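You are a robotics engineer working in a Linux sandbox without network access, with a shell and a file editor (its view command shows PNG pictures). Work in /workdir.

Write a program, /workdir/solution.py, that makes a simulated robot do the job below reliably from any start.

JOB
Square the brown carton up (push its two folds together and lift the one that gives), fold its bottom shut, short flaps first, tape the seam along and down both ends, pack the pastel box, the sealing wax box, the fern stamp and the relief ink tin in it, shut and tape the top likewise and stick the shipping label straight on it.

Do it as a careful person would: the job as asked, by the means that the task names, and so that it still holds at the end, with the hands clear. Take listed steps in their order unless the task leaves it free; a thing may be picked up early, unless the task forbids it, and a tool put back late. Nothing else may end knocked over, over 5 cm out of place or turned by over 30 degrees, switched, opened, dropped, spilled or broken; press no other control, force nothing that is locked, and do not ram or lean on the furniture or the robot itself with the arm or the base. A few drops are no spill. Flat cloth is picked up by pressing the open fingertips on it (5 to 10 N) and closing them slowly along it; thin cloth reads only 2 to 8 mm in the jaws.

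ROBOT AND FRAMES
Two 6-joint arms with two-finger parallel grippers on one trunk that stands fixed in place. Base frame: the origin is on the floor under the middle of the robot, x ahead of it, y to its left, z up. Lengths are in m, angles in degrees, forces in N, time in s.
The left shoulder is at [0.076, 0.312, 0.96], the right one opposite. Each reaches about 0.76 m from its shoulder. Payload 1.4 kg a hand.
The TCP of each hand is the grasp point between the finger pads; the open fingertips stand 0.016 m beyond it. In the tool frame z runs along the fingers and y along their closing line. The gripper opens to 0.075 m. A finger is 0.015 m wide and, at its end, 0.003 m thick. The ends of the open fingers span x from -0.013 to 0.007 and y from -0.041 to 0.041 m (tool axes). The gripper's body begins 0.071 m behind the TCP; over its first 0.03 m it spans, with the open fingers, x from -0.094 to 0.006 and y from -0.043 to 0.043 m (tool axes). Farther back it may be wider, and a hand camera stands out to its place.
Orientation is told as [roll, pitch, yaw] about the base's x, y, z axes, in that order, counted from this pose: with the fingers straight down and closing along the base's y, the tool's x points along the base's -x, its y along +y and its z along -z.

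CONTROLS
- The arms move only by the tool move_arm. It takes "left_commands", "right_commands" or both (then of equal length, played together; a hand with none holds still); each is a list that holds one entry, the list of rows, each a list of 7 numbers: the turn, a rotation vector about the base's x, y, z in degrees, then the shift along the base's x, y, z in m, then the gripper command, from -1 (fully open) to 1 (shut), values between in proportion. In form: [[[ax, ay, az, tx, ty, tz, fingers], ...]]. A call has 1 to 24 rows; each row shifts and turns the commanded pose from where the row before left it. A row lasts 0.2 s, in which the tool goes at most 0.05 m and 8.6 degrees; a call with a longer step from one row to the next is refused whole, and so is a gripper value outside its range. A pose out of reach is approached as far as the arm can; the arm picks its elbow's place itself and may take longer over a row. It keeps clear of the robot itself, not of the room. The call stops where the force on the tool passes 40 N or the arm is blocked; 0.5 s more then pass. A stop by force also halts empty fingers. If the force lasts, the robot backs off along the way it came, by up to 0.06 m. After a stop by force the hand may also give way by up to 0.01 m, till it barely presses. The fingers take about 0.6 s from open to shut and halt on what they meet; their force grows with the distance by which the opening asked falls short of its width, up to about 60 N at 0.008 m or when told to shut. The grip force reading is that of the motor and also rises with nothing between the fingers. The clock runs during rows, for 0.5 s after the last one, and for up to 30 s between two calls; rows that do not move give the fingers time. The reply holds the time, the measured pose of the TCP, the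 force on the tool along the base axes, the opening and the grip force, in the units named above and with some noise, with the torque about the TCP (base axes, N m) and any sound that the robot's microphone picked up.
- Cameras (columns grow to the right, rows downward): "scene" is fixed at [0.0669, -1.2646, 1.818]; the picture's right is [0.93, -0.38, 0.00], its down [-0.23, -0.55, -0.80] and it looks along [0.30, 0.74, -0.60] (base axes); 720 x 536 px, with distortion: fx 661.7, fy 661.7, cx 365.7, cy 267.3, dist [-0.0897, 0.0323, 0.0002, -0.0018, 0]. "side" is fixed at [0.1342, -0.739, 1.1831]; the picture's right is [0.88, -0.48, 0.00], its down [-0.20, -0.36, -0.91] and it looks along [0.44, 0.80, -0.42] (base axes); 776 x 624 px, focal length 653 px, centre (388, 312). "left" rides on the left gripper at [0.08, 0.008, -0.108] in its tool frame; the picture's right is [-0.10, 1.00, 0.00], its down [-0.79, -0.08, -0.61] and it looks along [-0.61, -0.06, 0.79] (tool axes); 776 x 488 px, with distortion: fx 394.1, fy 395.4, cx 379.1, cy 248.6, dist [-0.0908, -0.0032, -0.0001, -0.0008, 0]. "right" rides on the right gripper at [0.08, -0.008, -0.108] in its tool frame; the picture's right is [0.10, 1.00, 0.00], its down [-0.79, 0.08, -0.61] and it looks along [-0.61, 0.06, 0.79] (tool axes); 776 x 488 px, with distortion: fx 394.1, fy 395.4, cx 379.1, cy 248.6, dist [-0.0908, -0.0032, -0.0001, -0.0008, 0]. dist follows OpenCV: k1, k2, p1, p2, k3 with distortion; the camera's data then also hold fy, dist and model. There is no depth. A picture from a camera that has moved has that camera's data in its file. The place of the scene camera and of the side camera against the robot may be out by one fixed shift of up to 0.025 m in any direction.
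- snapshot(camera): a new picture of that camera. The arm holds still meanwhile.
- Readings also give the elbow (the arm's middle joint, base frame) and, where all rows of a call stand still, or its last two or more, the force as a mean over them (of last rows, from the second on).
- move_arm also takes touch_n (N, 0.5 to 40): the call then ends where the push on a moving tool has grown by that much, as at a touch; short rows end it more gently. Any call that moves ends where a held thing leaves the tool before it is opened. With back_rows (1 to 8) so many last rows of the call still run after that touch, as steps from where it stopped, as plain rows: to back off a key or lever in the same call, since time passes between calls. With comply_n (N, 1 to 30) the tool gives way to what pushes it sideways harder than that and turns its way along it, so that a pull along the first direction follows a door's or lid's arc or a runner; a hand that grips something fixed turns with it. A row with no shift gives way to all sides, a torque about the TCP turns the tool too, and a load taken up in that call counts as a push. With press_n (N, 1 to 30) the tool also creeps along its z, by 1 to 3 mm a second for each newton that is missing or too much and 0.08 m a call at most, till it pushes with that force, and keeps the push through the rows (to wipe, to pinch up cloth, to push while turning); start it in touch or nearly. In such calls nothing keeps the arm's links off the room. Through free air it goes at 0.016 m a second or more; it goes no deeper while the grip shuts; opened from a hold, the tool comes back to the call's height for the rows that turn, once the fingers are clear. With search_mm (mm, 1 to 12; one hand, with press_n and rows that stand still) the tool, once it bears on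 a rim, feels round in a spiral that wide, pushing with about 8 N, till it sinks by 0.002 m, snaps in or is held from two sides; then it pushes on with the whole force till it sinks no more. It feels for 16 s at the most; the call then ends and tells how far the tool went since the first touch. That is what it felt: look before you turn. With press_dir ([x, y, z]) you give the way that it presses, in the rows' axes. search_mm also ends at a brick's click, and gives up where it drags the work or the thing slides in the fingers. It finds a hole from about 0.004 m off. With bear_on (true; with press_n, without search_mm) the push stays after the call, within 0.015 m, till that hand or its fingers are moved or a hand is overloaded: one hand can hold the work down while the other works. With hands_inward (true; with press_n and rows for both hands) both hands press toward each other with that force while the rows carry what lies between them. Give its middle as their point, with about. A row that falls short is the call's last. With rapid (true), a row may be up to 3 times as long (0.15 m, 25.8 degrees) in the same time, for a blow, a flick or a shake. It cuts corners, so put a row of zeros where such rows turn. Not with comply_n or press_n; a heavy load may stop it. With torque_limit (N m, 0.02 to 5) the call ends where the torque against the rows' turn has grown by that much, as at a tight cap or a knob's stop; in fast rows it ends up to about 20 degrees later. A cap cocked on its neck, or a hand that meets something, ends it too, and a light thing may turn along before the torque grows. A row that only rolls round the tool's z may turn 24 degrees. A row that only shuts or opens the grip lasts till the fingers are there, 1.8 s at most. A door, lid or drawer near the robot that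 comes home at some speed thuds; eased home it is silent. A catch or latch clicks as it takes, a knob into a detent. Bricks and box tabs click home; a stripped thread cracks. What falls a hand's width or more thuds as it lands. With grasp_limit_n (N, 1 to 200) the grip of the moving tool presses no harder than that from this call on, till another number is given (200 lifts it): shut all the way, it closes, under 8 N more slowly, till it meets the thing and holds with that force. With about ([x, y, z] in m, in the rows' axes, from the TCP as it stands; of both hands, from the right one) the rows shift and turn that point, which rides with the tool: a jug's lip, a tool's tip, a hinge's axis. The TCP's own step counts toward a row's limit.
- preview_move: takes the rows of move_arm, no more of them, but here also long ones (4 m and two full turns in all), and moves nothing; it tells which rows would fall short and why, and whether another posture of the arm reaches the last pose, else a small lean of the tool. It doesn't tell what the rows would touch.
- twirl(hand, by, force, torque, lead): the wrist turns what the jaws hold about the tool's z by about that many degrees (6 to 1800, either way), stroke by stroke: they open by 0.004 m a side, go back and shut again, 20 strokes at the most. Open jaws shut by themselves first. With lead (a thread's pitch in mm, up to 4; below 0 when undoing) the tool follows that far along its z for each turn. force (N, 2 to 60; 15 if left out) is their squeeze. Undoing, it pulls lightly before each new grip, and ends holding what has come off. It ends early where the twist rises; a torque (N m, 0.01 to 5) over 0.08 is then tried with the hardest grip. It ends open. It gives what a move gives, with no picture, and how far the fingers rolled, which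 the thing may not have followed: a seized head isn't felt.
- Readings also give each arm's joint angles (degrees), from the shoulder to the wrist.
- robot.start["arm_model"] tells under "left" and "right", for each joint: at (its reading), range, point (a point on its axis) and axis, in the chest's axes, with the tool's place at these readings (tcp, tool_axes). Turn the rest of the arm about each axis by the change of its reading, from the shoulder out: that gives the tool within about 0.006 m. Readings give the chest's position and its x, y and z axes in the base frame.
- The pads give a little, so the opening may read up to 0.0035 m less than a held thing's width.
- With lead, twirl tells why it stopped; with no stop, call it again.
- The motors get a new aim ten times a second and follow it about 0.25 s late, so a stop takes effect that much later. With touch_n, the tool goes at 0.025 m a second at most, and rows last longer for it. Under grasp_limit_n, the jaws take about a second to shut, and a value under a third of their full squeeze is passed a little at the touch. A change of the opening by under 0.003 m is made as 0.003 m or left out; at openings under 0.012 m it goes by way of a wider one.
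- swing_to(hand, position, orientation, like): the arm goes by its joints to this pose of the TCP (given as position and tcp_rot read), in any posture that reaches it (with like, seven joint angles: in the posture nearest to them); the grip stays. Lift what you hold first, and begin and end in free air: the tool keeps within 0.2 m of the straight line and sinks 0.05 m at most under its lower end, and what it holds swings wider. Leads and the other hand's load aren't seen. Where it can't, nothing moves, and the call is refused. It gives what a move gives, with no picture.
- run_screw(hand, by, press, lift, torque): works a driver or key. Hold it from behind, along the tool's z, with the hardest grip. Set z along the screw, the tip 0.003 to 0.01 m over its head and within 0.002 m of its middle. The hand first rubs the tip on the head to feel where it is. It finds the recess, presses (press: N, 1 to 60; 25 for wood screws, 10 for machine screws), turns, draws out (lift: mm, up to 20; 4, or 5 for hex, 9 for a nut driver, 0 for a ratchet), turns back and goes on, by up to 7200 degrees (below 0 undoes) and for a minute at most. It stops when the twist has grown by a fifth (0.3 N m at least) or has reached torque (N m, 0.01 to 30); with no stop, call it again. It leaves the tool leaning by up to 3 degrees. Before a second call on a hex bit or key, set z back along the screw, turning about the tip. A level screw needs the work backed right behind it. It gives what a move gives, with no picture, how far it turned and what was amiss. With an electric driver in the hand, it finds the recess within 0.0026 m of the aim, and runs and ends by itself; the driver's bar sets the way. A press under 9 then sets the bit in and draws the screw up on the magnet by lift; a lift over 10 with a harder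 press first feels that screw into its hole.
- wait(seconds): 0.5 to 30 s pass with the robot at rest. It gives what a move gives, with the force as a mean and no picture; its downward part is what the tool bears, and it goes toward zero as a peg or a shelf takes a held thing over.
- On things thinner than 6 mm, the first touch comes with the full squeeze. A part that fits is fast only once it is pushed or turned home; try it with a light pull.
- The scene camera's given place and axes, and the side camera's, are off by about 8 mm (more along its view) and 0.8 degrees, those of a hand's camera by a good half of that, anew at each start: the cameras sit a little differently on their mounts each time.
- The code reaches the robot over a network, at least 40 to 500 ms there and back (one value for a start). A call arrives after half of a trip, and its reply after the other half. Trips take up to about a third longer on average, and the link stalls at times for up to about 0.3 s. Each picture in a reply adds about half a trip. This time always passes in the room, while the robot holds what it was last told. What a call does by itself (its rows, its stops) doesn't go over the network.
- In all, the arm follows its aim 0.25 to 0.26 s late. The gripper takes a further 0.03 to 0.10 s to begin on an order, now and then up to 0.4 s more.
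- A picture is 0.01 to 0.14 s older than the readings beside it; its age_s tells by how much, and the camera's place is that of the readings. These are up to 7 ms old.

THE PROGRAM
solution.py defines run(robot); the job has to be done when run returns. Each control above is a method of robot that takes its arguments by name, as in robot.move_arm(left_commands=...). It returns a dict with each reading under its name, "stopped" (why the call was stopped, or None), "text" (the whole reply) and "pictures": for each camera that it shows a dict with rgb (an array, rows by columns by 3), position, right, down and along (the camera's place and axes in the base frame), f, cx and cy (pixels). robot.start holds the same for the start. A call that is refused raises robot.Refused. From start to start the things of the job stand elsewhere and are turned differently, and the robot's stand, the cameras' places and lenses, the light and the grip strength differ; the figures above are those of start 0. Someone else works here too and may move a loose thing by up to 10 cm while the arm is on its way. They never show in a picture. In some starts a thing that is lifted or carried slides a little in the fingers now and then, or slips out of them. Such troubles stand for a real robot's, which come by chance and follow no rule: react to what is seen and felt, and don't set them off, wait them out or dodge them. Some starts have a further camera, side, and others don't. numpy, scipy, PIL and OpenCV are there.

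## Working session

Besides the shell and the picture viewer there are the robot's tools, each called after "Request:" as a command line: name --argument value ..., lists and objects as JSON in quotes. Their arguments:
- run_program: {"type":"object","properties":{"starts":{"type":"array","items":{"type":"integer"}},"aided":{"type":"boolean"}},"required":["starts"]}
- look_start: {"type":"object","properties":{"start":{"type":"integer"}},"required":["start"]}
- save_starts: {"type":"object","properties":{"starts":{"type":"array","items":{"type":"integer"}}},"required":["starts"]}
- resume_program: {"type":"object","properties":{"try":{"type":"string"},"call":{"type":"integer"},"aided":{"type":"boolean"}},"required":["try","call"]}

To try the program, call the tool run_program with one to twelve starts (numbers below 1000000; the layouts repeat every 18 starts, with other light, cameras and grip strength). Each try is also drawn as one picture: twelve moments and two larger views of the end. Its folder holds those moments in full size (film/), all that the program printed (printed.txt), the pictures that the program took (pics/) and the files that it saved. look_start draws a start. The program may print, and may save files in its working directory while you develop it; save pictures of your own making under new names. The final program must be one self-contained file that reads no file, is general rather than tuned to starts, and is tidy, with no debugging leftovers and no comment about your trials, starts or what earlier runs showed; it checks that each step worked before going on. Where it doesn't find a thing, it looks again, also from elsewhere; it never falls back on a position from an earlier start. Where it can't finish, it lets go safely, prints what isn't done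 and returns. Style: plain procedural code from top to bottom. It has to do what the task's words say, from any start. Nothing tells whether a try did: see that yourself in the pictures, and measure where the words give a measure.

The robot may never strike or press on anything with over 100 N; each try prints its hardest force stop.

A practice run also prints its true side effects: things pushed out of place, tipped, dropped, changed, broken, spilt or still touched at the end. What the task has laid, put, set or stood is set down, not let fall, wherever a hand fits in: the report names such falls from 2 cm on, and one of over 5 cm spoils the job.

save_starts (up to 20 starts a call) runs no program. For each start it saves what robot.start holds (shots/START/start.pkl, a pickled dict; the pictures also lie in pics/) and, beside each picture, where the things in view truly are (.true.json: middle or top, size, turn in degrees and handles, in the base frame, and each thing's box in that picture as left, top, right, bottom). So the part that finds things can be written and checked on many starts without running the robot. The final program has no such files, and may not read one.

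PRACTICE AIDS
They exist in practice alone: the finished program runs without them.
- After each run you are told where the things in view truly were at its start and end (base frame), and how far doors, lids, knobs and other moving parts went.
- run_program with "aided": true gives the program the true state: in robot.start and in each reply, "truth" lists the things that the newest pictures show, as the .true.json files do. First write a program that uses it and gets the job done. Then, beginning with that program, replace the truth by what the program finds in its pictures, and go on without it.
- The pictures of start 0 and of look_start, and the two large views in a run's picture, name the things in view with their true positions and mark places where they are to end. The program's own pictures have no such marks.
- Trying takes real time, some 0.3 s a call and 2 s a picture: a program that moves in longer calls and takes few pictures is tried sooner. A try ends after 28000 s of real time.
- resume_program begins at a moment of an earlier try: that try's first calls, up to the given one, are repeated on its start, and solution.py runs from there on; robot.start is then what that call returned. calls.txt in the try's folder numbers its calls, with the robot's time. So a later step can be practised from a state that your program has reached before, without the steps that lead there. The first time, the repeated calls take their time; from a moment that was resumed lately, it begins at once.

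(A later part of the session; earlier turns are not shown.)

Request:
run_program --starts '[40,39,37,47,54,60]' --aided true

```text
start 40: the program ran to its end; ended at 1125 s after 565 calls; force stops 0; side effects: order carton left is still touched; picture: runs/080_start40/film.png
truly, at the start (base frame, m): brown carton middle [0.368, -0.153, 0.722], turned -93.0 degrees; pastel box middle [0.257, 0.189, 0.731], turned -87.0 degrees; brown carton inside top [0.324, -0.15, 0.793], turned -93.0 degrees; sealing wax box middle [0.43, 0.189, 0.73], turned 39.0 degrees; fern stamp middle [0.311, 0.091, 0.732], turned 36.0 degrees; relief ink tin middle [0.406, 0.066, 0.737], turned 120.0 degrees; shipping label middle [0.543, 0.07, 0.795], turned -75.0 degrees; brown carton left bottom flap middle [0.288, -0.113, 0.728], turned to 0.0 degrees (shut 90.0, open 0.0); brown carton left wall middle [0.37, -0.118, 0.728], turned to 2.0 degrees (shut 90.0, open 0.0); brown carton front bottom flap middle [0.282, -0.148, 0.722], turned to 0.0 degrees (shut 90.0, open 0.0); brown carton left top flap middle [0.453, -0.123, 0.728], turned to 0.0 degrees (shut 90.0, open 0.0); brown carton front top flap middle [0.454, -0.158, 0.722], turned to 0.0 degrees (shut 90.0, open 0.0); brown carton back bottom flap middle [0.274, -0.287, 0.731], turned to 0.0 degrees (shut 90.0, open 0.0); brown carton back wall middle [0.36, -0.293, 0.731], turned to 178.0 degrees (shut 90.0, open 0.0); brown carton right bottom flap middle [0.275, -0.323, 0.724], turned to -0.0 degrees (shut 90.0, open 0.0); brown carton right wall middle [0.358, -0.328, 0.724], turned to 2.0 degrees (shut 90.0, open 0.0)
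truly, at the end (base frame, m): brown carton middle [0.428, -0.21, 0.841], turned -40.0 degrees; pastel box middle [0.342, 0.209, 0.731], turned -33.0 degrees; brown carton inside top [0.475, -0.156, 0.886], turned -40.0 degrees; sealing wax box middle [0.422, 0.299, 0.73], turned 0.0 degrees; fern stamp middle [0.399, 0.389, 0.732], turned -179.0 degrees; relief ink tin middle [0.519, 0.272, 0.737], turned 55.0 degrees; shipping label middle [0.543, 0.07, 0.795], turned -75.0 degrees; brown carton left bottom flap middle [0.422, -0.112, 0.888], turned to 89.8 degrees (shut 90.0, open 0.0); brown carton left wall middle [0.395, -0.088, 0.841], turned to 88.0 degrees (shut 90.0, open 0.0); brown carton front bottom flap middle [0.451, -0.183, 0.892], turned to 90.1 degrees (shut 90.0, open 0.0); brown carton back bottom flap middle [0.502, -0.131, 0.892], turned to 90.1 degrees (shut 90.0, open 0.0); brown carton right bottom flap middle [0.531, -0.202, 0.888], turned to 89.8 degrees (shut 90.0, open 0.0); brown carton left top flap middle [0.395, -0.088, 0.759], turned to 0.0 degrees (shut 90.0, open 0.0); brown carton back wall middle [0.525, -0.104, 0.841], turned to 92.0 degrees (shut 90.0, open 0.0); brown carton front top flap middle [0.429, -0.21, 0.755], turned to 0.9 degrees (shut 90.0, open 0.0); brown carton right wall middle [0.558, -0.226, 0.841], turned to 88.0 degrees (shut 90.0, open 0.0)
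truly, parts that move: brown carton left bottom flap turns from 90 (shut) to 0 (open) degrees: 0 at the start, 0 to 145.9 on the way, 89.8 at the end; brown carton left wall turns from 90 (shut) to 0 (open) degrees: 2 at the start, 2 to 135 on the way, 88 at the end; brown carton front bottom flap turns from 90 (shut) to 0 (open) degrees: 0 at the start, -2.7 to 90.4 on the way, 90.1 at the end; brown carton left top flap turns from 90 (shut) to 0 (open) degrees: 0 at the start, 0 to 0 on the way, 0 at the end; brown carton front top flap turns from 90 (shut) to 0 (open) degrees: 0 at the start, 0 to 7.3 on the way, 0.9 at the end; brown carton back bottom flap turns from 90 (shut) to 0 (open) degrees: 0 at the start, -9.5 to 90.3 on the way, 90.1 at the end; brown carton back wall turns from 90 (shut) to 0 (open) degrees: 178 at the start, 45 to 178 on the way, 92 at the end; brown carton right bottom flap turns from 90 (shut) to 0 (open) degrees: -0 at the start, -0 to 138.5 on the way, 89.8 at the end
shift: the fern stamp is not where it was seen
ready gun: an arm fell short of its way: stopped in row 9 (right hand): the held thing left the tool; the commanded pose is now the measured one
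shut and tape: the gun has slid in the fingers
topple: an arm fell short of its way: out of reach
topple: an arm fell short of its way: out of reach
topple: an arm fell short of its way: out of reach
While withdrawing: an arm fell short of its way: out of reach
While withdrawing: an arm fell short of its way: out of reach
topple: an arm fell short of its way: out of reach
The job is not done: topple

start 39: the program ran to its end; ended at 1517 s after 666 calls; force stops 0; side effects: none; picture: runs/080_start39/film.png
truly, at the start (base frame, m): brown carton middle [0.488, -0.261, 0.722], turned -93.0 degrees; pastel box middle [0.567, -0.066, 0.731], turned -58.0 degrees; brown carton inside top [0.443, -0.258, 0.793], turned -93.0 degrees; sealing wax box middle [0.445, -0.05, 0.73], turned -168.0 degrees; fern stamp middle [0.546, 0.064, 0.732], turned -73.0 degrees; relief ink tin middle [0.717, -0.138, 0.737], turned 14.0 degrees; shipping label middle [0.702, -0.001, 0.795], turned -103.0 degrees; brown carton left bottom flap middle [0.407, -0.221, 0.728], turned to 0.0 degrees (shut 90.0, open 0.0); brown carton front bottom flap middle [0.401, -0.256, 0.722], turned to 0.0 degrees (shut 90.0, open 0.0); brown carton back bottom flap middle [0.394, -0.396, 0.731], turned to 0.0 degrees (shut 90.0, open 0.0); brown carton left wall middle [0.489, -0.226, 0.728], turned to 2.0 degrees (shut 90.0, open 0.0); brown carton right bottom flap middle [0.396, -0.431, 0.724], turned to -0.0 degrees (shut 90.0, open 0.0); brown carton back wall middle [0.48, -0.4, 0.731], turned to 178.0 degrees (shut 90.0, open 0.0); brown carton right wall middle [0.478, -0.436, 0.724], turned to 2.0 degrees (shut 90.0, open 0.0); brown carton left top flap middle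 [0.572, -0.23, 0.728], turned to 0.0 degrees (shut 90.0, open 0.0); brown carton front top flap middle [0.574, -0.265, 0.722], turned to 0.0 degrees (shut 90.0, open 0.0)
truly, at the end (base frame, m): brown carton middle [0.381, -0.159, 0.841], turned -36.0 degrees; pastel box middle [0.572, 0.388, 0.731], turned -3.0 degrees; brown carton inside top [0.423, -0.101, 0.886], turned -36.0 degrees; sealing wax box middle [0.438, 0.208, 0.73], turned 167.0 degrees; fern stamp middle [0.518, 0.299, 0.732], turned -89.0 degrees; relief ink tin middle [0.413, 0.299, 0.737], turned -46.0 degrees; shipping label middle [0.702, -0.001, 0.795], turned -103.0 degrees; brown carton left bottom flap middle [0.367, -0.062, 0.888], turned to 90.0 degrees (shut 90.0, open 0.0); brown carton front bottom flap middle [0.402, -0.13, 0.892], turned to 90.1 degrees (shut 90.0, open 0.0); brown carton left wall middle [0.34, -0.039, 0.841], turned to 87.2 degrees (shut 90.0, open 0.0); brown carton back bottom flap middle [0.45, -0.076, 0.892], turned to 90.3 degrees (shut 90.0, open 0.0); brown carton right bottom flap middle [0.484, -0.144, 0.888], turned to 90.0 degrees (shut 90.0, open 0.0); brown carton right wall middle [0.512, -0.166, 0.841], turned to 87.2 degrees (shut 90.0, open 0.0); brown carton back wall middle [0.471, -0.047, 0.841], turned to 92.8 degrees (shut 90.0, open 0.0); brown carton left top flap middle [0.34, -0.039, 0.759], turned to 0.0 degrees (shut 90.0, open 0.0); brown carton front top flap middle [0.381, -0.158, 0.755], turned to 0.9 degrees (shut 90.0, open 0.0)
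truly, parts that move: brown carton left bottom flap turns from 90 (shut) to 0 (open) degrees: 0 at the start, 0 to 145.2 on the way, 90 at the end; brown carton front bottom flap turns from 90 (shut) to 0 (open) degrees: 0 at the start, -2.7 to 90.3 on the way, 90.1 at the end; brown carton back bottom flap turns from 90 (shut) to 0 (open) degrees: 0 at the start, -9.1 to 90.3 on the way, 90.3 at the end; brown carton left wall turns from 90 (shut) to 0 (open) degrees: 2 at the start, 2 to 135 on the way, 87.2 at the end; brown carton right bottom flap turns from 90 (shut) to 0 (open) degrees: -0 at the start, -0.1 to 145.5 on the way, 90 at the end; brown carton back wall turns from 90 (shut) to 0 (open) degrees: 178 at the start, 45 to 178 on the way, 92.8 at the end; brown carton right wall turns from 90 (shut) to 0 (open) degrees: 2 at the start, 2 to 135 on the way, 87.2 at the end; brown carton left top flap turns from 90 (shut) to 0 (open) degrees: 0 at the start, 0 to 0 on the way, 0 at the end
shut and tape: an arm fell short of its way: stopped in row 3 (left hand): the arm was blocked (hand on something outside); the commanded pose is now the measured one
While withdrawing: a pose is out of reach
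While withdrawing: a pose is out of reach
shut and tape: a pose is out of reach
shut and tape: an arm fell short of its way: stopped in row 3 (left hand): the arm was blocked (hand on something outside); the commanded pose is now the measured one
topple: an arm fell short of its way: out of reach
topple: an arm fell short of its way: out of reach
topple: an arm fell short of its way: out of reach
topple: an arm fell short of its way: out of reach
The job is not done: topple

start 37: the program ran to its end; ended at 1171 s after 524 calls; force stops 0; side effects: none; picture: runs/080_start37/film.png
truly, at the start (base frame, m): brown carton middle [0.414, -0.113, 0.722], turned -71.0 degrees; pastel box middle [0.323, 0.197, 0.731], turned 119.0 degrees; brown carton inside top [0.372, -0.128, 0.793], turned -71.0 degrees; sealing wax box middle [0.35, 0.089, 0.73], turned 68.0 degrees; fern stamp middle [0.433, 0.186, 0.732], turned -158.0 degrees; relief ink tin middle [0.449, 0.107, 0.737], turned -83.0 degrees; shipping label middle [0.572, 0.153, 0.795], turned -117.0 degrees; brown carton left bottom flap middle [0.325, -0.107, 0.728], turned to 0.0 degrees (shut 90.0, open 0.0); brown carton front bottom flap middle [0.333, -0.141, 0.722], turned to 0.0 degrees (shut 90.0, open 0.0); brown carton left wall middle [0.403, -0.08, 0.728], turned to 2.0 degrees (shut 90.0, open 0.0); brown carton back bottom flap middle [0.379, -0.273, 0.731], turned to 0.0 degrees (shut 90.0, open 0.0); brown carton back wall middle [0.46, -0.245, 0.731], turned to 178.0 degrees (shut 90.0, open 0.0); brown carton left top flap middle [0.481, -0.053, 0.728], turned to 0.0 degrees (shut 90.0, open 0.0); brown carton front top flap middle [0.496, -0.085, 0.722], turned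 to 0.0 degrees (shut 90.0, open 0.0); brown carton right bottom flap middle [0.394, -0.305, 0.724], turned to -0.0 degrees (shut 90.0, open 0.0); brown carton right wall middle [0.472, -0.278, 0.724], turned to 2.0 degrees (shut 90.0, open 0.0)
truly, at the end (base frame, m): brown carton middle [0.379, -0.171, 0.841], turned -37.0 degrees; pastel box middle [0.386, 0.303, 0.731], turned -180.0 degrees; brown carton inside top [0.423, -0.114, 0.886], turned -37.0 degrees; sealing wax box middle [0.339, 0.214, 0.73], turned -18.0 degrees; fern stamp middle [0.499, 0.395, 0.732], turned -78.0 degrees; relief ink tin middle [0.513, 0.301, 0.737], turned 52.0 degrees; shipping label middle [0.572, 0.153, 0.795], turned -117.0 degrees; brown carton left bottom flap middle [0.368, -0.074, 0.888], turned to 89.9 degrees (shut 90.0, open 0.0); brown carton right bottom flap middle [0.483, -0.158, 0.888], turned to 89.9 degrees (shut 90.0, open 0.0); brown carton front bottom flap middle [0.401, -0.143, 0.892], turned to 90.1 degrees (shut 90.0, open 0.0); brown carton back bottom flap middle [0.45, -0.089, 0.892], turned to 90.3 degrees (shut 90.0, open 0.0); brown carton left wall middle [0.341, -0.051, 0.841], turned to 87.2 degrees (shut 90.0, open 0.0); brown carton right wall middle [0.51, -0.181, 0.841], turned to 87.2 degrees (shut 90.0, open 0.0); brown carton back wall middle [0.472, -0.061, 0.841], turned to 92.8 degrees (shut 90.0, open 0.0); brown carton left top flap middle [0.341, -0.051, 0.759], turned to 0.0 degrees (shut 90.0, open 0.0); brown carton right top flap middle [0.51, -0.181, 0.759], turned to -0.0 degrees (shut 90.0, open 0.0)
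truly, parts that move: brown carton left bottom flap turns from 90 (shut) to 0 (open) degrees: 0 at the start, 0 to 145.6 on the way, 89.9 at the end; brown carton front bottom flap turns from 90 (shut) to 0 (open) degrees: 0 at the start, -4 to 90.3 on the way, 90.1 at the end; brown carton left wall turns from 90 (shut) to 0 (open) degrees: 2 at the start, 2 to 135 on the way, 87.2 at the end; brown carton back bottom flap turns from 90 (shut) to 0 (open) degrees: 0 at the start, -10.4 to 90.3 on the way, 90.3 at the end; brown carton back wall turns from 90 (shut) to 0 (open) degrees: 178 at the start, 45 to 178 on the way, 92.8 at the end; brown carton left top flap turns from 90 (shut) to 0 (open) degrees: 0 at the start, 0 to 0 on the way, 0 at the end; brown carton front top flap turns from 90 (shut) to 0 (open) degrees: 0 at the start, 0 to 7 on the way, 0.9 at the end; brown carton right bottom flap turns from 90 (shut) to 0 (open) degrees: -0 at the start, -0.1 to 145.6 on the way, 89.9 at the end
shut and tape: the tape does not hold the flaps from end to end
topple: an arm fell short of its way: out of reach
topple: an arm fell short of its way: out of reach
topple: an arm fell short of its way: out of reach
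topple: an arm fell short of its way: out of reach
The job is not done: topple

start 47: the program ran to its end; ended at 1309 s after 673 calls; force stops 0; side effects: none; picture: runs/080_start47/film.png
truly, at the start (base frame, m): brown carton middle [0.335, -0.116, 0.722], turned -71.0 degrees; pastel box middle [0.259, 0.16, 0.731], turned -81.0 degrees; brown carton inside top [0.293, -0.13, 0.793], turned -71.0 degrees; sealing wax box middle [0.442, 0.176, 0.73], turned 179.0 degrees; fern stamp middle [0.441, 0.078, 0.732], turned 97.0 degrees; relief ink tin middle [0.255, 0.062, 0.737], turned 93.0 degrees; shipping label middle [0.526, 0.093, 0.795], turned -90.0 degrees; brown carton left bottom flap middle [0.245, -0.109, 0.728], turned to 0.0 degrees (shut 90.0, open 0.0); brown carton left wall middle [0.323, -0.083, 0.728], turned to 2.0 degrees (shut 90.0, open 0.0); brown carton front bottom flap middle [0.253, -0.144, 0.722], turned to 0.0 degrees (shut 90.0, open 0.0); brown carton back bottom flap middle [0.298, -0.276, 0.731], turned to 0.0 degrees (shut 90.0, open 0.0); brown carton back wall middle [0.38, -0.248, 0.731], turned to 178.0 degrees (shut 90.0, open 0.0); brown carton left top flap middle [0.401, -0.056, 0.728], turned to 0.0 degrees (shut 90.0, open 0.0); brown carton front top flap middle [0.416, -0.088, 0.722], turned to 0.0 degrees (shut 90.0, open 0.0); brown carton right bottom flap middle [0.314, -0.308, 0.724], turned to -0.0 degrees (shut 90.0, open 0.0); brown carton right wall middle [0.392, -0.282, 0.724], turned to 2.0 degrees (shut 90.0, open 0.0)
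truly, at the end (base frame, m): brown carton middle [0.357, -0.158, 0.841], turned -42.0 degrees; pastel box middle [0.366, 0.391, 0.731], turned 15.0 degrees; brown carton inside top [0.405, -0.105, 0.886], turned -42.0 degrees; sealing wax box middle [0.443, 0.301, 0.73], turned -180.0 degrees; fern stamp middle [0.366, 0.21, 0.732], turned 73.0 degrees; relief ink tin middle [0.292, 0.301, 0.737], turned 63.0 degrees; shipping label middle [0.526, 0.093, 0.795], turned -90.0 degrees; brown carton left bottom flap middle [0.354, -0.06, 0.889], turned to 89.1 degrees (shut 90.0, open 0.0); brown carton front bottom flap middle [0.377, -0.137, 0.914], turned to 53.2 degrees (shut 90.0, open 0.0); brown carton back bottom flap middle [0.439, -0.077, 0.914], turned to 53.2 degrees (shut 90.0, open 0.0); red tape gun middle [0.394, -0.594, 0.749], turned 16.0 degrees; brown carton left wall middle [0.329, -0.035, 0.841], turned to 87.2 degrees (shut 90.0, open 0.0); brown carton right bottom flap middle [0.462, -0.153, 0.889], turned to 88.9 degrees (shut 90.0, open 0.0); brown carton back wall middle [0.458, -0.056, 0.841], turned to 92.8 degrees (shut 90.0, open 0.0); brown carton right wall middle [0.487, -0.178, 0.841], turned to 87.2 degrees (shut 90.0, open 0.0); brown carton left top flap middle [0.329, -0.035, 0.759], turned to 0.0 degrees (shut 90.0, open 0.0)
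truly, parts that move: brown carton left bottom flap turns from 90 (shut) to 0 (open) degrees: 0 at the start, 0 to 145.4 on the way, 89.1 at the end; brown carton left wall turns from 90 (shut) to 0 (open) degrees: 2 at the start, 2 to 135 on the way, 87.2 at the end; brown carton front bottom flap turns from 90 (shut) to 0 (open) degrees: 0 at the start, -6.7 to 90.3 on the way, 53.2 at the end; brown carton back bottom flap turns from 90 (shut) to 0 (open) degrees: 0 at the start, -9.4 to 90.3 on the way, 53.2 at the end; brown carton back wall turns from 90 (shut) to 0 (open) degrees: 178 at the start, 45 to 178 on the way, 92.8 at the end; brown carton left top flap turns from 90 (shut) to 0 (open) degrees: 0 at the start, 0 to 0 on the way, 0 at the end; brown carton front top flap turns from 90 (shut) to 0 (open) degrees: 0 at the start, 0 to 7.3 on the way, 1.1 at the end; brown carton right bottom flap turns from 90 (shut) to 0 (open) degrees: -0 at the start, -0 to 145.2 on the way, 88.9 at the end
shift: the hand does not hold what it should
shut and tape: an arm fell short of its way: stopped in row 4 (left hand): the arm was blocked (hand on something outside); the commanded pose is now the measured one
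shut and tape: an arm fell short of its way: stopped in row 4 (left hand): the arm was blocked (hand on something outside); the commanded pose is now the measured one
shut and tape: an arm fell short of its way: stopped in row 3 (left hand): the arm was blocked (hand on something outside); the commanded pose is now the measured one
shut and tape: the gun has slid in the fingers
The job is not done: shut and tape

start 54: the program ran to its end; ended at 1034 s after 562 calls; force stops 0; side effects: order gun on the floor; picture: runs/080_start54/film.png
truly, at the start (base frame, m): brown carton middle [0.54, -0.063, 0.722], turned -111.0 degrees; pastel box middle [0.405, 0.252, 0.731], turned -26.0 degrees; brown carton inside top [0.498, -0.047, 0.793], turned -111.0 degrees; sealing wax box middle [0.414, 0.148, 0.73], turned -4.0 degrees; fern stamp middle [0.572, 0.229, 0.732], turned -149.0 degrees; relief ink tin middle [0.535, 0.124, 0.737], turned 62.0 degrees; shipping label middle [0.703, 0.185, 0.795], turned -78.0 degrees; brown carton back bottom flap middle [0.409, -0.163, 0.731], turned to 0.0 degrees (shut 90.0, open 0.0); brown carton right bottom flap middle [0.4, -0.197, 0.724], turned to -0.0 degrees (shut 90.0, open 0.0); brown carton front bottom flap middle [0.459, -0.032, 0.722], turned to 0.0 degrees (shut 90.0, open 0.0); brown carton left bottom flap middle [0.476, -0.001, 0.728], turned to 0.0 degrees (shut 90.0, open 0.0); brown carton back wall middle [0.489, -0.194, 0.731], turned to 178.0 degrees (shut 90.0, open 0.0); brown carton right wall middle [0.477, -0.227, 0.724], turned to 2.0 degrees (shut 90.0, open 0.0); brown carton left wall middle [0.553, -0.031, 0.728], turned to 2.0 degrees (shut 90.0, open 0.0);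 brown carton back top flap middle [0.57, -0.225, 0.731], turned to 0.0 degrees (shut 90.0, open 0.0); brown carton right top flap middle [0.554, -0.256, 0.724], turned to -0.0 degrees (shut 90.0, open 0.0)
truly, at the end (base frame, m): brown carton middle [0.391, -0.169, 0.841], turned -53.0 degrees; pastel box middle [0.405, 0.252, 0.731], turned -26.0 degrees; brown carton inside top [0.448, -0.127, 0.886], turned -53.0 degrees; sealing wax box middle [0.499, 0.336, 0.73], turned 5.0 degrees; fern stamp middle [0.572, 0.229, 0.732], turned -149.0 degrees; relief ink tin middle [0.438, 0.425, 0.737], turned 3.0 degrees; shipping label middle [0.703, 0.185, 0.795], turned -78.0 degrees; brown carton left bottom flap middle [0.406, -0.073, 0.888], turned to 89.9 degrees (shut 90.0, open 0.0); brown carton left wall middle [0.386, -0.043, 0.841], turned to 87.2 degrees (shut 90.0, open 0.0); brown carton front bottom flap middle [0.419, -0.148, 0.892], turned to 90.3 degrees (shut 90.0, open 0.0); brown carton back bottom flap middle [0.481, -0.11, 0.892], turned to 90.1 degrees (shut 90.0, open 0.0); brown carton right bottom flap middle [0.494, -0.185, 0.888], turned to 89.9 degrees (shut 90.0, open 0.0); brown carton back wall middle [0.51, -0.089, 0.841], turned to 92.8 degrees (shut 90.0, open 0.0); brown carton left top flap middle [0.386, -0.043, 0.759], turned to 0.0 degrees (shut 90.0, open 0.0)
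truly, parts that move: brown carton back bottom flap turns from 90 (shut) to 0 (open) degrees: 0 at the start, -7.3 to 90.3 on the way, 90.1 at the end; brown carton right bottom flap turns from 90 (shut) to 0 (open) degrees: -0 at the start, -1.5 to 145.1 on the way, 89.9 at the end; brown carton front bottom flap turns from 90 (shut) to 0 (open) degrees: 0 at the start, -3.9 to 90.3 on the way, 90.3 at the end; brown carton left bottom flap turns from 90 (shut) to 0 (open) degrees: 0 at the start, 0 to 147.1 on the way, 89.9 at the end; brown carton back wall turns from 90 (shut) to 0 (open) degrees: 178 at the start, 45 to 178 on the way, 92.8 at the end; brown carton right wall turns from 90 (shut) to 0 (open) degrees: 2 at the start, 2 to 135 on the way, 87.2 at the end; brown carton left wall turns from 90 (shut) to 0 (open) degrees: 2 at the start, 2 to 135 on the way, 87.2 at the end; brown carton back top flap turns from 90 (shut) to 0 (open) degrees: 0 at the start, -1.3 to 1.6 on the way, 0.4 at the end
shut and tape: an arm fell short of its way: stopped in row 5 (right hand): the held thing left the tool; the commanded pose is now the measured one
While withdrawing: a thing is not in sight
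shut and tape: a thing is not in sight
shut and tape: a thing is not in sight
shut and tape: a thing is not in sight
The job is not done: shut and tape

start 60: the program ran to its end; ended at 419 s after 208 calls; force stops 0; side effects: none; picture: runs/080_start60/film.png
truly, at the start (base frame, m): brown carton middle [0.35, -0.126, 0.722], turned -85.0 degrees; pastel box middle [0.328, 0.237, 0.731], turned 166.0 degrees; brown carton inside top [0.305, -0.13, 0.793], turned -85.0 degrees; sealing wax box middle [0.432, 0.056, 0.73], turned -89.0 degrees; fern stamp middle [0.44, 0.165, 0.732], turned 106.0 degrees; relief ink tin middle [0.355, 0.038, 0.737], turned -140.0 degrees; shipping label middle [0.581, 0.16, 0.795], turned -86.0 degrees; brown carton left bottom flap middle [0.264, -0.099, 0.728], turned to 0.0 degrees (shut 90.0, open 0.0); brown carton front bottom flap middle [0.264, -0.134, 0.722], turned to 0.0 degrees (shut 90.0, open 0.0); brown carton left wall middle [0.346, -0.091, 0.728], turned to 2.0 degrees (shut 90.0, open 0.0); brown carton left top flap middle [0.429, -0.084, 0.728], turned to 0.0 degrees (shut 90.0, open 0.0); brown carton back bottom flap middle [0.276, -0.273, 0.731], turned to 0.0 degrees (shut 90.0, open 0.0); brown carton front top flap middle [0.436, -0.119, 0.722], turned to 0.0 degrees (shut 90.0, open 0.0); brown carton back wall middle [0.362, -0.266, 0.731], turned to 178.0 degrees (shut 90.0, open 0.0); brown carton right bottom flap middle [0.283, -0.308, 0.724], turned to -0.0 degrees (shut 90.0, open 0.0); brown carton right wall middle [0.365, -0.301, 0.724], turned to 2.0 degrees (shut 90.0, open 0.0)
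truly, at the end (base frame, m): pastel box middle [0.42, 0.3, 0.731], turned 180.0 degrees; brown carton inside top [0.428, -0.107, 0.793], turned -100.0 degrees; sealing wax box middle [0.369, 0.209, 0.73], turned -19.0 degrees; fern stamp middle [0.344, 0.392, 0.732], turned -163.0 degrees; relief ink tin middle [0.522, 0.367, 0.737], turned -119.0 degrees; shipping label middle [0.581, 0.16, 0.795], turned -86.0 degrees; brown carton left bottom flap middle [0.397, -0.066, 0.728], turned to 0.4 degrees (shut 90.0, open 0.0); brown carton front bottom flap middle [0.387, -0.1, 0.722], turned to 0.0 degrees (shut 90.0, open 0.0); brown carton right bottom flap middle [0.36, -0.273, 0.724], turned to -0.1 degrees (shut 90.0, open 0.0); brown carton right wall middle [0.441, -0.287, 0.724], turned to 2.0 degrees (shut 90.0, open 0.0); brown carton back bottom flap middle [0.363, -0.237, 0.73], turned to 0.5 degrees (shut 90.0, open 0.0); brown carton left wall middle [0.478, -0.08, 0.728], turned to 2.0 degrees (shut 90.0, open 0.0); brown carton back wall middle [0.448, -0.253, 0.731], turned to 178.0 degrees (shut 90.0, open 0.0); brown carton right top flap middle [0.523, -0.302, 0.724], turned to 0.0 degrees (shut 90.0, open 0.0); red tape gun middle [0.516, -0.49, 0.749], turned 54.0 degrees; brown carton back top flap middle [0.533, -0.268, 0.731], turned to 0.0 degrees (shut 90.0, open 0.0)
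truly, parts that move: brown carton left bottom flap turns from 90 (shut) to 0 (open) degrees: 0 at the start, 0 to 0.4 on the way, 0.4 at the end; brown carton front bottom flap turns from 90 (shut) to 0 (open) degrees: 0 at the start, -0.1 to 0.1 on the way, 0 at the end; brown carton left wall turns from 90 (shut) to 0 (open) degrees: 2 at the start, 2 to 2 on the way, 2 at the end; brown carton left top flap turns from 90 (shut) to 0 (open) degrees: 0 at the start, 0 to 0 on the way, 0 at the end; brown carton back bottom flap turns from 90 (shut) to 0 (open) degrees: 0 at the start, 0 to 0.5 on the way, 0.5 at the end; brown carton front top flap turns from 90 (shut) to 0 (open) degrees: 0 at the start, 0 to 0.1 on the way, 0.1 at the end; brown carton back wall turns from 90 (shut) to 0 (open) degrees: 178 at the start, 178 to 178 on the way, 178 at the end; brown carton right bottom flap turns from 90 (shut) to 0 (open) degrees: -0 at the start, -0.1 to 0.1 on the way, -0.1 at the end
square up: the carton is not where it should be
square up: the carton is not where it should be
square up: the carton is not where it should be
square up: the carton is not where it should be
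The job is not done: square up
```

```bash
cd /workdir; for s in 40 39 37 47 54 60; do echo "--- $s"; grep -E "^==" runs/080_start$s/log.txt | awk '{printf "%s:%s(%s) ",$2,$3,$(NF-1)}'; echo; grep -E "spot|heard|roll shift|TEXT" runs/080_start$s/log.txt | cut -c1-170 | uniq | head -24; done
```

```text
--- 40
1:survey(t=0.0) 2:clear_goods(t=78.7) 3:ready_gun(t=268.7) 4:ready_gun(t=308.7) 5:square_up(t=326.9) 6:lay_for_standing(t=409.8) 7:stand_up(t=449.6) 8:turn_to(t=484.4) 9:fold_short_flaps(t=484.4) 10:turn_to(t=546.6) 11:fold_long_flaps(t=595.8) 12:tape_seam(t=641.8) 13:slide_to(t=738.3) 14:slide_to(t=774.8) 15:slide_to(t=806.4) 16:tape_seam(t=836.6) 17:topple(t=968.0) 18:topple(t=1030.3) 19:topple(t=1081.3) 
   TEXT ['stopped in row 9 (right hand): the held thing left the tool; the commanded pose is now the measured one']
    go(right=[on_gun(beside(spot, *-HUB[:2]), grip, 0.025) for spot in np.linspace(hub, beside(goal, *HUB[:2]), 4)],
   spot square the carton up [  0.42  -0.28 -10.  ] 5.0
   spot lay the carton down [  0.42  -0.16 -35.  ] 5.0
   spot stand the carton [ 0.41 -0.06  0.  ] 5.0
   spot tape the carton [ 0.45 -0.14 45.  ] 3.8491935568031588
   spot tape the carton [ 0.44  -0.16  43.056] 5.0
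   roll shift 2.2000000000000908 0.48211622
   roll shift 7.600000000000058 0.5001669
   spot tape the carton [ 0.44  -0.16  43.758] 5.0
   spot tape the carton [ 0.44  -0.16  43.896] 5.0
   spot tape the carton [ 0.44  -0.16  43.863] 5.0
   roll shift 0.40000000000010166 0.46591902
   roll shift -1.5999999999998862 0.5755327
   TEXT ['heard: rip']
   TEXT ['heard: rip, rip']
   TEXT ['heard: rip, rip, rip']
   TEXT ['heard: rip']
   TEXT ['heard: snap']
   heard ['rip'] ['rip', 'rip', 'rip', 'rip', 'rip', 'rip', 'rip', 'rip', 'rip'] ['rip', 'rip', 'rip']
   spot lay the carton down [  0.41  -0.14 -35.  ] 5.0
   TEXT ["left hand out of reach, approached as far as the arm can: row 1 (row 1: the arm would meet the robot's body; short by 0.022 m and 1.0 degrees)"]
   TEXT ["left hand out of reach, approached as far as the arm can: row 1 (row 1: the arm would meet the robot's body; short by 0.004 m and 1.0 degrees)"]
   spot lay the carton down [  0.41  -0.14 -35.  ] 5.0
--- 39
1:survey(t=0.0) 2:clear_goods(t=104.1) 3:ready_gun(t=282.1) 4:square_up(t=303.1) 5:lay_for_standing(t=395.2) 6:stand_up(t=442.2) 7:turn_to(t=488.0) 8:fold_short_flaps(t=488.0) 9:turn_to(t=558.1) 10:fold_long_flaps(t=601.9) 11:tape_seam(t=650.4) 12:slide_to(t=776.6) 13:slide_to(t=818.5) 14:slide_to(t=856.2) 15:tape_seam(t=893.9) 16:tape_seam(t=971.8) 17:slide_to(t=1082.1) 18:slide_to(t=1121.7) 19:tape_seam(t=1157.3) 20:topple(t=1310.1) 21:topple(t=1363.2) 22:topple(t=1418.2) 23:topple(t=1474.2) 
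   spot square the carton up [ 0.52 -0.22  5.  ] 5.0
   spot lay the carton down [  0.49  -0.08 -25.  ] 4.81952458266526
   spot stand the carton [ 0.44 -0.06  0.  ] 5.0
   spot tape the carton [ 0.46 -0.14 45.  ] 3.9721850690400684
   spot tape the carton [ 0.46  -0.14  44.685] 2.9389870002059224
   roll shift 1.6000000000000945 0.48721838
   roll shift 0.40000000000010166 0.50300455
   TEXT ['heard: rip']
   TEXT ['stopped in row 3 (left hand): the arm was blocked (hand on something outside); the commanded pose is now the measured one']
   TEXT ['heard: snap']
   spot tape the carton [ 0.46 -0.12 47.  ] 4.238793172514561
   roll shift 2.2000000000000908 0.49141073
    travel(right=place(g.carton["spot"], roller_pose(level, -0.141, 0.012, 57)))
   spot tape the carton [ 0.46  -0.12  46.647] 4.366909222135215
   roll shift 0.6000000000001005 0.5209112
   roll shift -1.9999999999998839 0.47976685
   TEXT ['heard: rip']
   TEXT ['stopped in row 3 (left hand): the arm was blocked (hand on something outside); the commanded pose is now the measured one']
   TEXT ['heard: snap']
   spot tape the carton [ 0.46 -0.12 47.  ] 4.238793172514561
   roll shift 1.6000000000000945 0.4660511
   roll shift 1.0408340855860843e-13 0.48215008
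   TEXT ['heard: rip']
   TEXT ['heard: rip, rip']
--- 37
1:survey(t=0.0) 2:clear_goods(t=96.5) 3:ready_gun(t=217.8) 4:square_up(t=238.7) 5:lay_for_standing(t=331.4) 6:stand_up(t=379.6) 7:turn_to(t=428.0) 8:fold_short_flaps(t=460.8) 9:turn_to(t=520.7) 10:fold_long_flaps(t=574.5) 11:tape_seam(t=624.4) 12:slide_to(t=811.8) 13:tape_seam(t=846.0) 14:topple(t=988.7) 15:topple(t=1035.6) 16:topple(t=1089.6) 17:topple(t=1130.0) 
   spot square the carton up [ 0.47 -0.2  15.  ] 5.0
   spot lay the carton down [  0.5  -0.1 -25. ] 5.0
   spot stand the carton [ 0.44 -0.06  0.  ] 5.0
   spot tape the carton [ 0.45 -0.14 45.  ] 5.0
   spot tape the carton [ 0.44  -0.14  45.096] 5.0
   roll shift 3.800000000000081 0.44204903
   roll shift -1.9999999999998839 0.53031015
   TEXT ['heard: rip']
   TEXT ['heard: snap, rip']
   TEXT ['heard: rip']
   TEXT ['heard: rip, rip']
   TEXT ['heard: rip, rip, rip']
   TEXT ['heard: rip']
   TEXT ['heard: snap']
   heard ['rip'] ['snap', 'rip', 'rip', 'rip', 'rip', 'rip', 'rip', 'rip', 'rip', 'rip'] ['rip', 'rip']
   spot tape the carton [ 0.45 -0.12 47.  ] 5.0
   roll shift 5.000000000000074 0.4222498
   roll shift 1.0408340855860843e-13 0.6183224
   TEXT ['heard: rip']
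   TEXT ['heard: rip, rip']
   TEXT ['heard: rip, rip, rip, rip']
   TEXT ['heard: rip']
   TEXT ['heard: snap']
   heard ['rip', 'rip'] ['rip', 'rip', 'rip', 'rip', 'rip', 'rip', 'rip', 'rip', 'rip', 'rip'] ['rip', 'rip']
--- 47
1:survey(t=0.0) 2:clear_goods(t=86.2) 3:ready_gun(t=243.6) 4:square_up(t=261.1) 5:lay_for_standing(t=344.5) 6:stand_up(t=383.9) 7:turn_to(t=423.3) 8:fold_short_flaps(t=423.3) 9:turn_to(t=484.2) 10:fold_long_flaps(t=531.4) 11:slide_to(t=575.3) 12:slide_to(t=613.2) 13:slide_to(t=645.8) 14:tape_seam(t=678.3) 15:slide_to(t=775.8) 16:slide_to(t=815.9) 17:tape_seam(t=847.6) 18:slide_to(t=942.4) 19:slide_to(t=978.1) 20:slide_to(t=1008.8) 21:tape_seam(t=1041.7) 22:slide_to(t=1138.1) 23:slide_to(t=1174.5) 24:slide_to(t=1208.3) 25:tape_seam(t=1243.1) 
   spot square the carton up [  0.42  -0.28 -10.  ] 5.0
   spot lay the carton down [  0.42  -0.14 -30.  ] 5.0
   spot stand the carton [ 0.42 -0.08  5.  ] 5.0
   spot tape the carton [ 0.45 -0.14 45.  ] 3.258590062729369
   spot tape the carton [ 0.44  -0.16  44.419] 5.0
   spot tape the carton [ 0.44  -0.16  44.455] 5.0
   spot tape the carton [ 0.44  -0.16  44.739] 4.913034485194893
   roll shift 3.2000000000000846 0.5079622
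   roll shift -2.59999999999988 0.5411382
   TEXT ['stopped in row 4 (left hand): the arm was blocked (hand on something outside); the commanded pose is now the measured one']
   spot tape the carton [ 0.44  -0.14  46.571] 4.4725916729040724
   spot tape the carton [ 0.44  -0.14  46.115] 4.992728540241956
   spot tape the carton [ 0.44  -0.14  45.323] 4.373081402053588
   roll shift 4.00000000000008 0.48607302
   roll shift -1.799999999999885 0.5300274
   TEXT ['stopped in row 4 (left hand): the arm was blocked (hand on something outside); the commanded pose is now the measured one']
   spot tape the carton [ 0.44  -0.16  44.941] 4.421142412360172
   spot tape the carton [ 0.44  -0.14  45.029] 4.210837174575833
   spot tape the carton [ 0.44  -0.16  44.138] 5.0
   roll shift 5.200000000000073 0.46115685
   roll shift -2.999999999999878 0.5376382
   TEXT ['heard: rip']
   TEXT ['stopped in row 3 (left hand): the arm was blocked (hand on something outside); the commanded pose is now the measured one']
   TEXT ['heard: snap']
--- 54
1:survey(t=0.0) 2:clear_goods(t=90.3) 3:ready_gun(t=156.6) 4:square_up(t=176.5) 5:lay_for_standing(t=244.3) 6:stand_up(t=244.3) 7:turn_to(t=278.9) 8:fold_short_flaps(t=278.9) 9:turn_to(t=336.5) 10:fold_long_flaps(t=376.8) 11:tape_seam(t=418.1) 12:slide_to(t=593.3) 13:slide_to(t=632.8) 14:slide_to(t=664.5) 15:tape_seam(t=698.6) 16:slide_to(t=753.0) 17:slide_to(t=785.2) 18:slide_to(t=817.5) 19:tape_seam(t=851.3) 20:slide_to(t=904.0) 21:slide_to(t=932.9) 22:slide_to(t=962.8) 23:tape_seam(t=993.2) 
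   spot square the carton up [  0.51  -0.14 -20.  ] 5.0
   spot stand the carton [ 0.44 -0.06  0.  ] 5.0
   spot tape the carton [ 0.46 -0.12 45.  ] 2.7040743889368004
   spot tape the carton [ 0.46  -0.14  44.582] 1.9555128811766571
   roll shift 1.6000000000000945 0.64935875
   roll shift -2.3999999999998813 0.5720532
   TEXT ['heard: rip']
   TEXT ['heard: rip, rip']
   TEXT ['heard: rip, rip, rip']
   TEXT ['heard: rip']
   TEXT ['heard: snap']
   heard ['rip', 'rip'] ['rip', 'rip', 'rip', 'rip', 'rip', 'rip', 'rip', 'rip', 'rip', 'rip'] ['rip', 'rip']
   TEXT ['heard: thud', 'stopped in row 5 (right hand): the held thing left the tool; the commanded pose is now the measured one']
   TEXT ['heard: thud']
   spot tape the carton [ 0.45 -0.18 40.  ] 1.081567172086094
--- 60
1:survey(t=0.0) 2:clear_goods(t=94.5) 3:ready_gun(t=202.8) 4:square_up(t=223.4) 5:square_up(t=283.7) 6:square_up(t=317.5) 7:square_up(t=370.6) 
   spot square the carton up [  0.45  -0.18 -10.  ] 4.398678317763566
    r = _locate(*a, **k); t = true_carton(); c = g.carton; line = f"   LOCATED {ints(c['spot']*[1000,1000,1])} sq{c['square']:.0f} fl{ints(c['flaps'])} moved{r*1000:.0f}"
   spot square the carton up [  0.45  -0.18 -10.  ] 4.398678317763603
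    r = _locate(*a, **k); t = true_carton(); c = g.carton; line = f"   LOCATED {ints(c['spot']*[1000,1000,1])} sq{c['square']:.0f} fl{ints(c['flaps'])} moved{r*1000:.0f}"
   spot square the carton up [  0.45  -0.18 -10.  ] 4.398678317763566
    r = _locate(*a, **k); t = true_carton(); c = g.carton; line = f"   LOCATED {ints(c['spot']*[1000,1000,1])} sq{c['square']:.0f} fl{ints(c['flaps'])} moved{r*1000:.0f}"
   spot square the carton up [  0.45  -0.18 -10.  ] 4.3986783177635695
    r = _locate(*a, **k); t = true_carton(); c = g.carton; line = f"   LOCATED {ints(c['spot']*[1000,1000,1])} sq{c['square']:.0f} fl{ints(c['flaps'])} moved{r*1000:.0f}"
```

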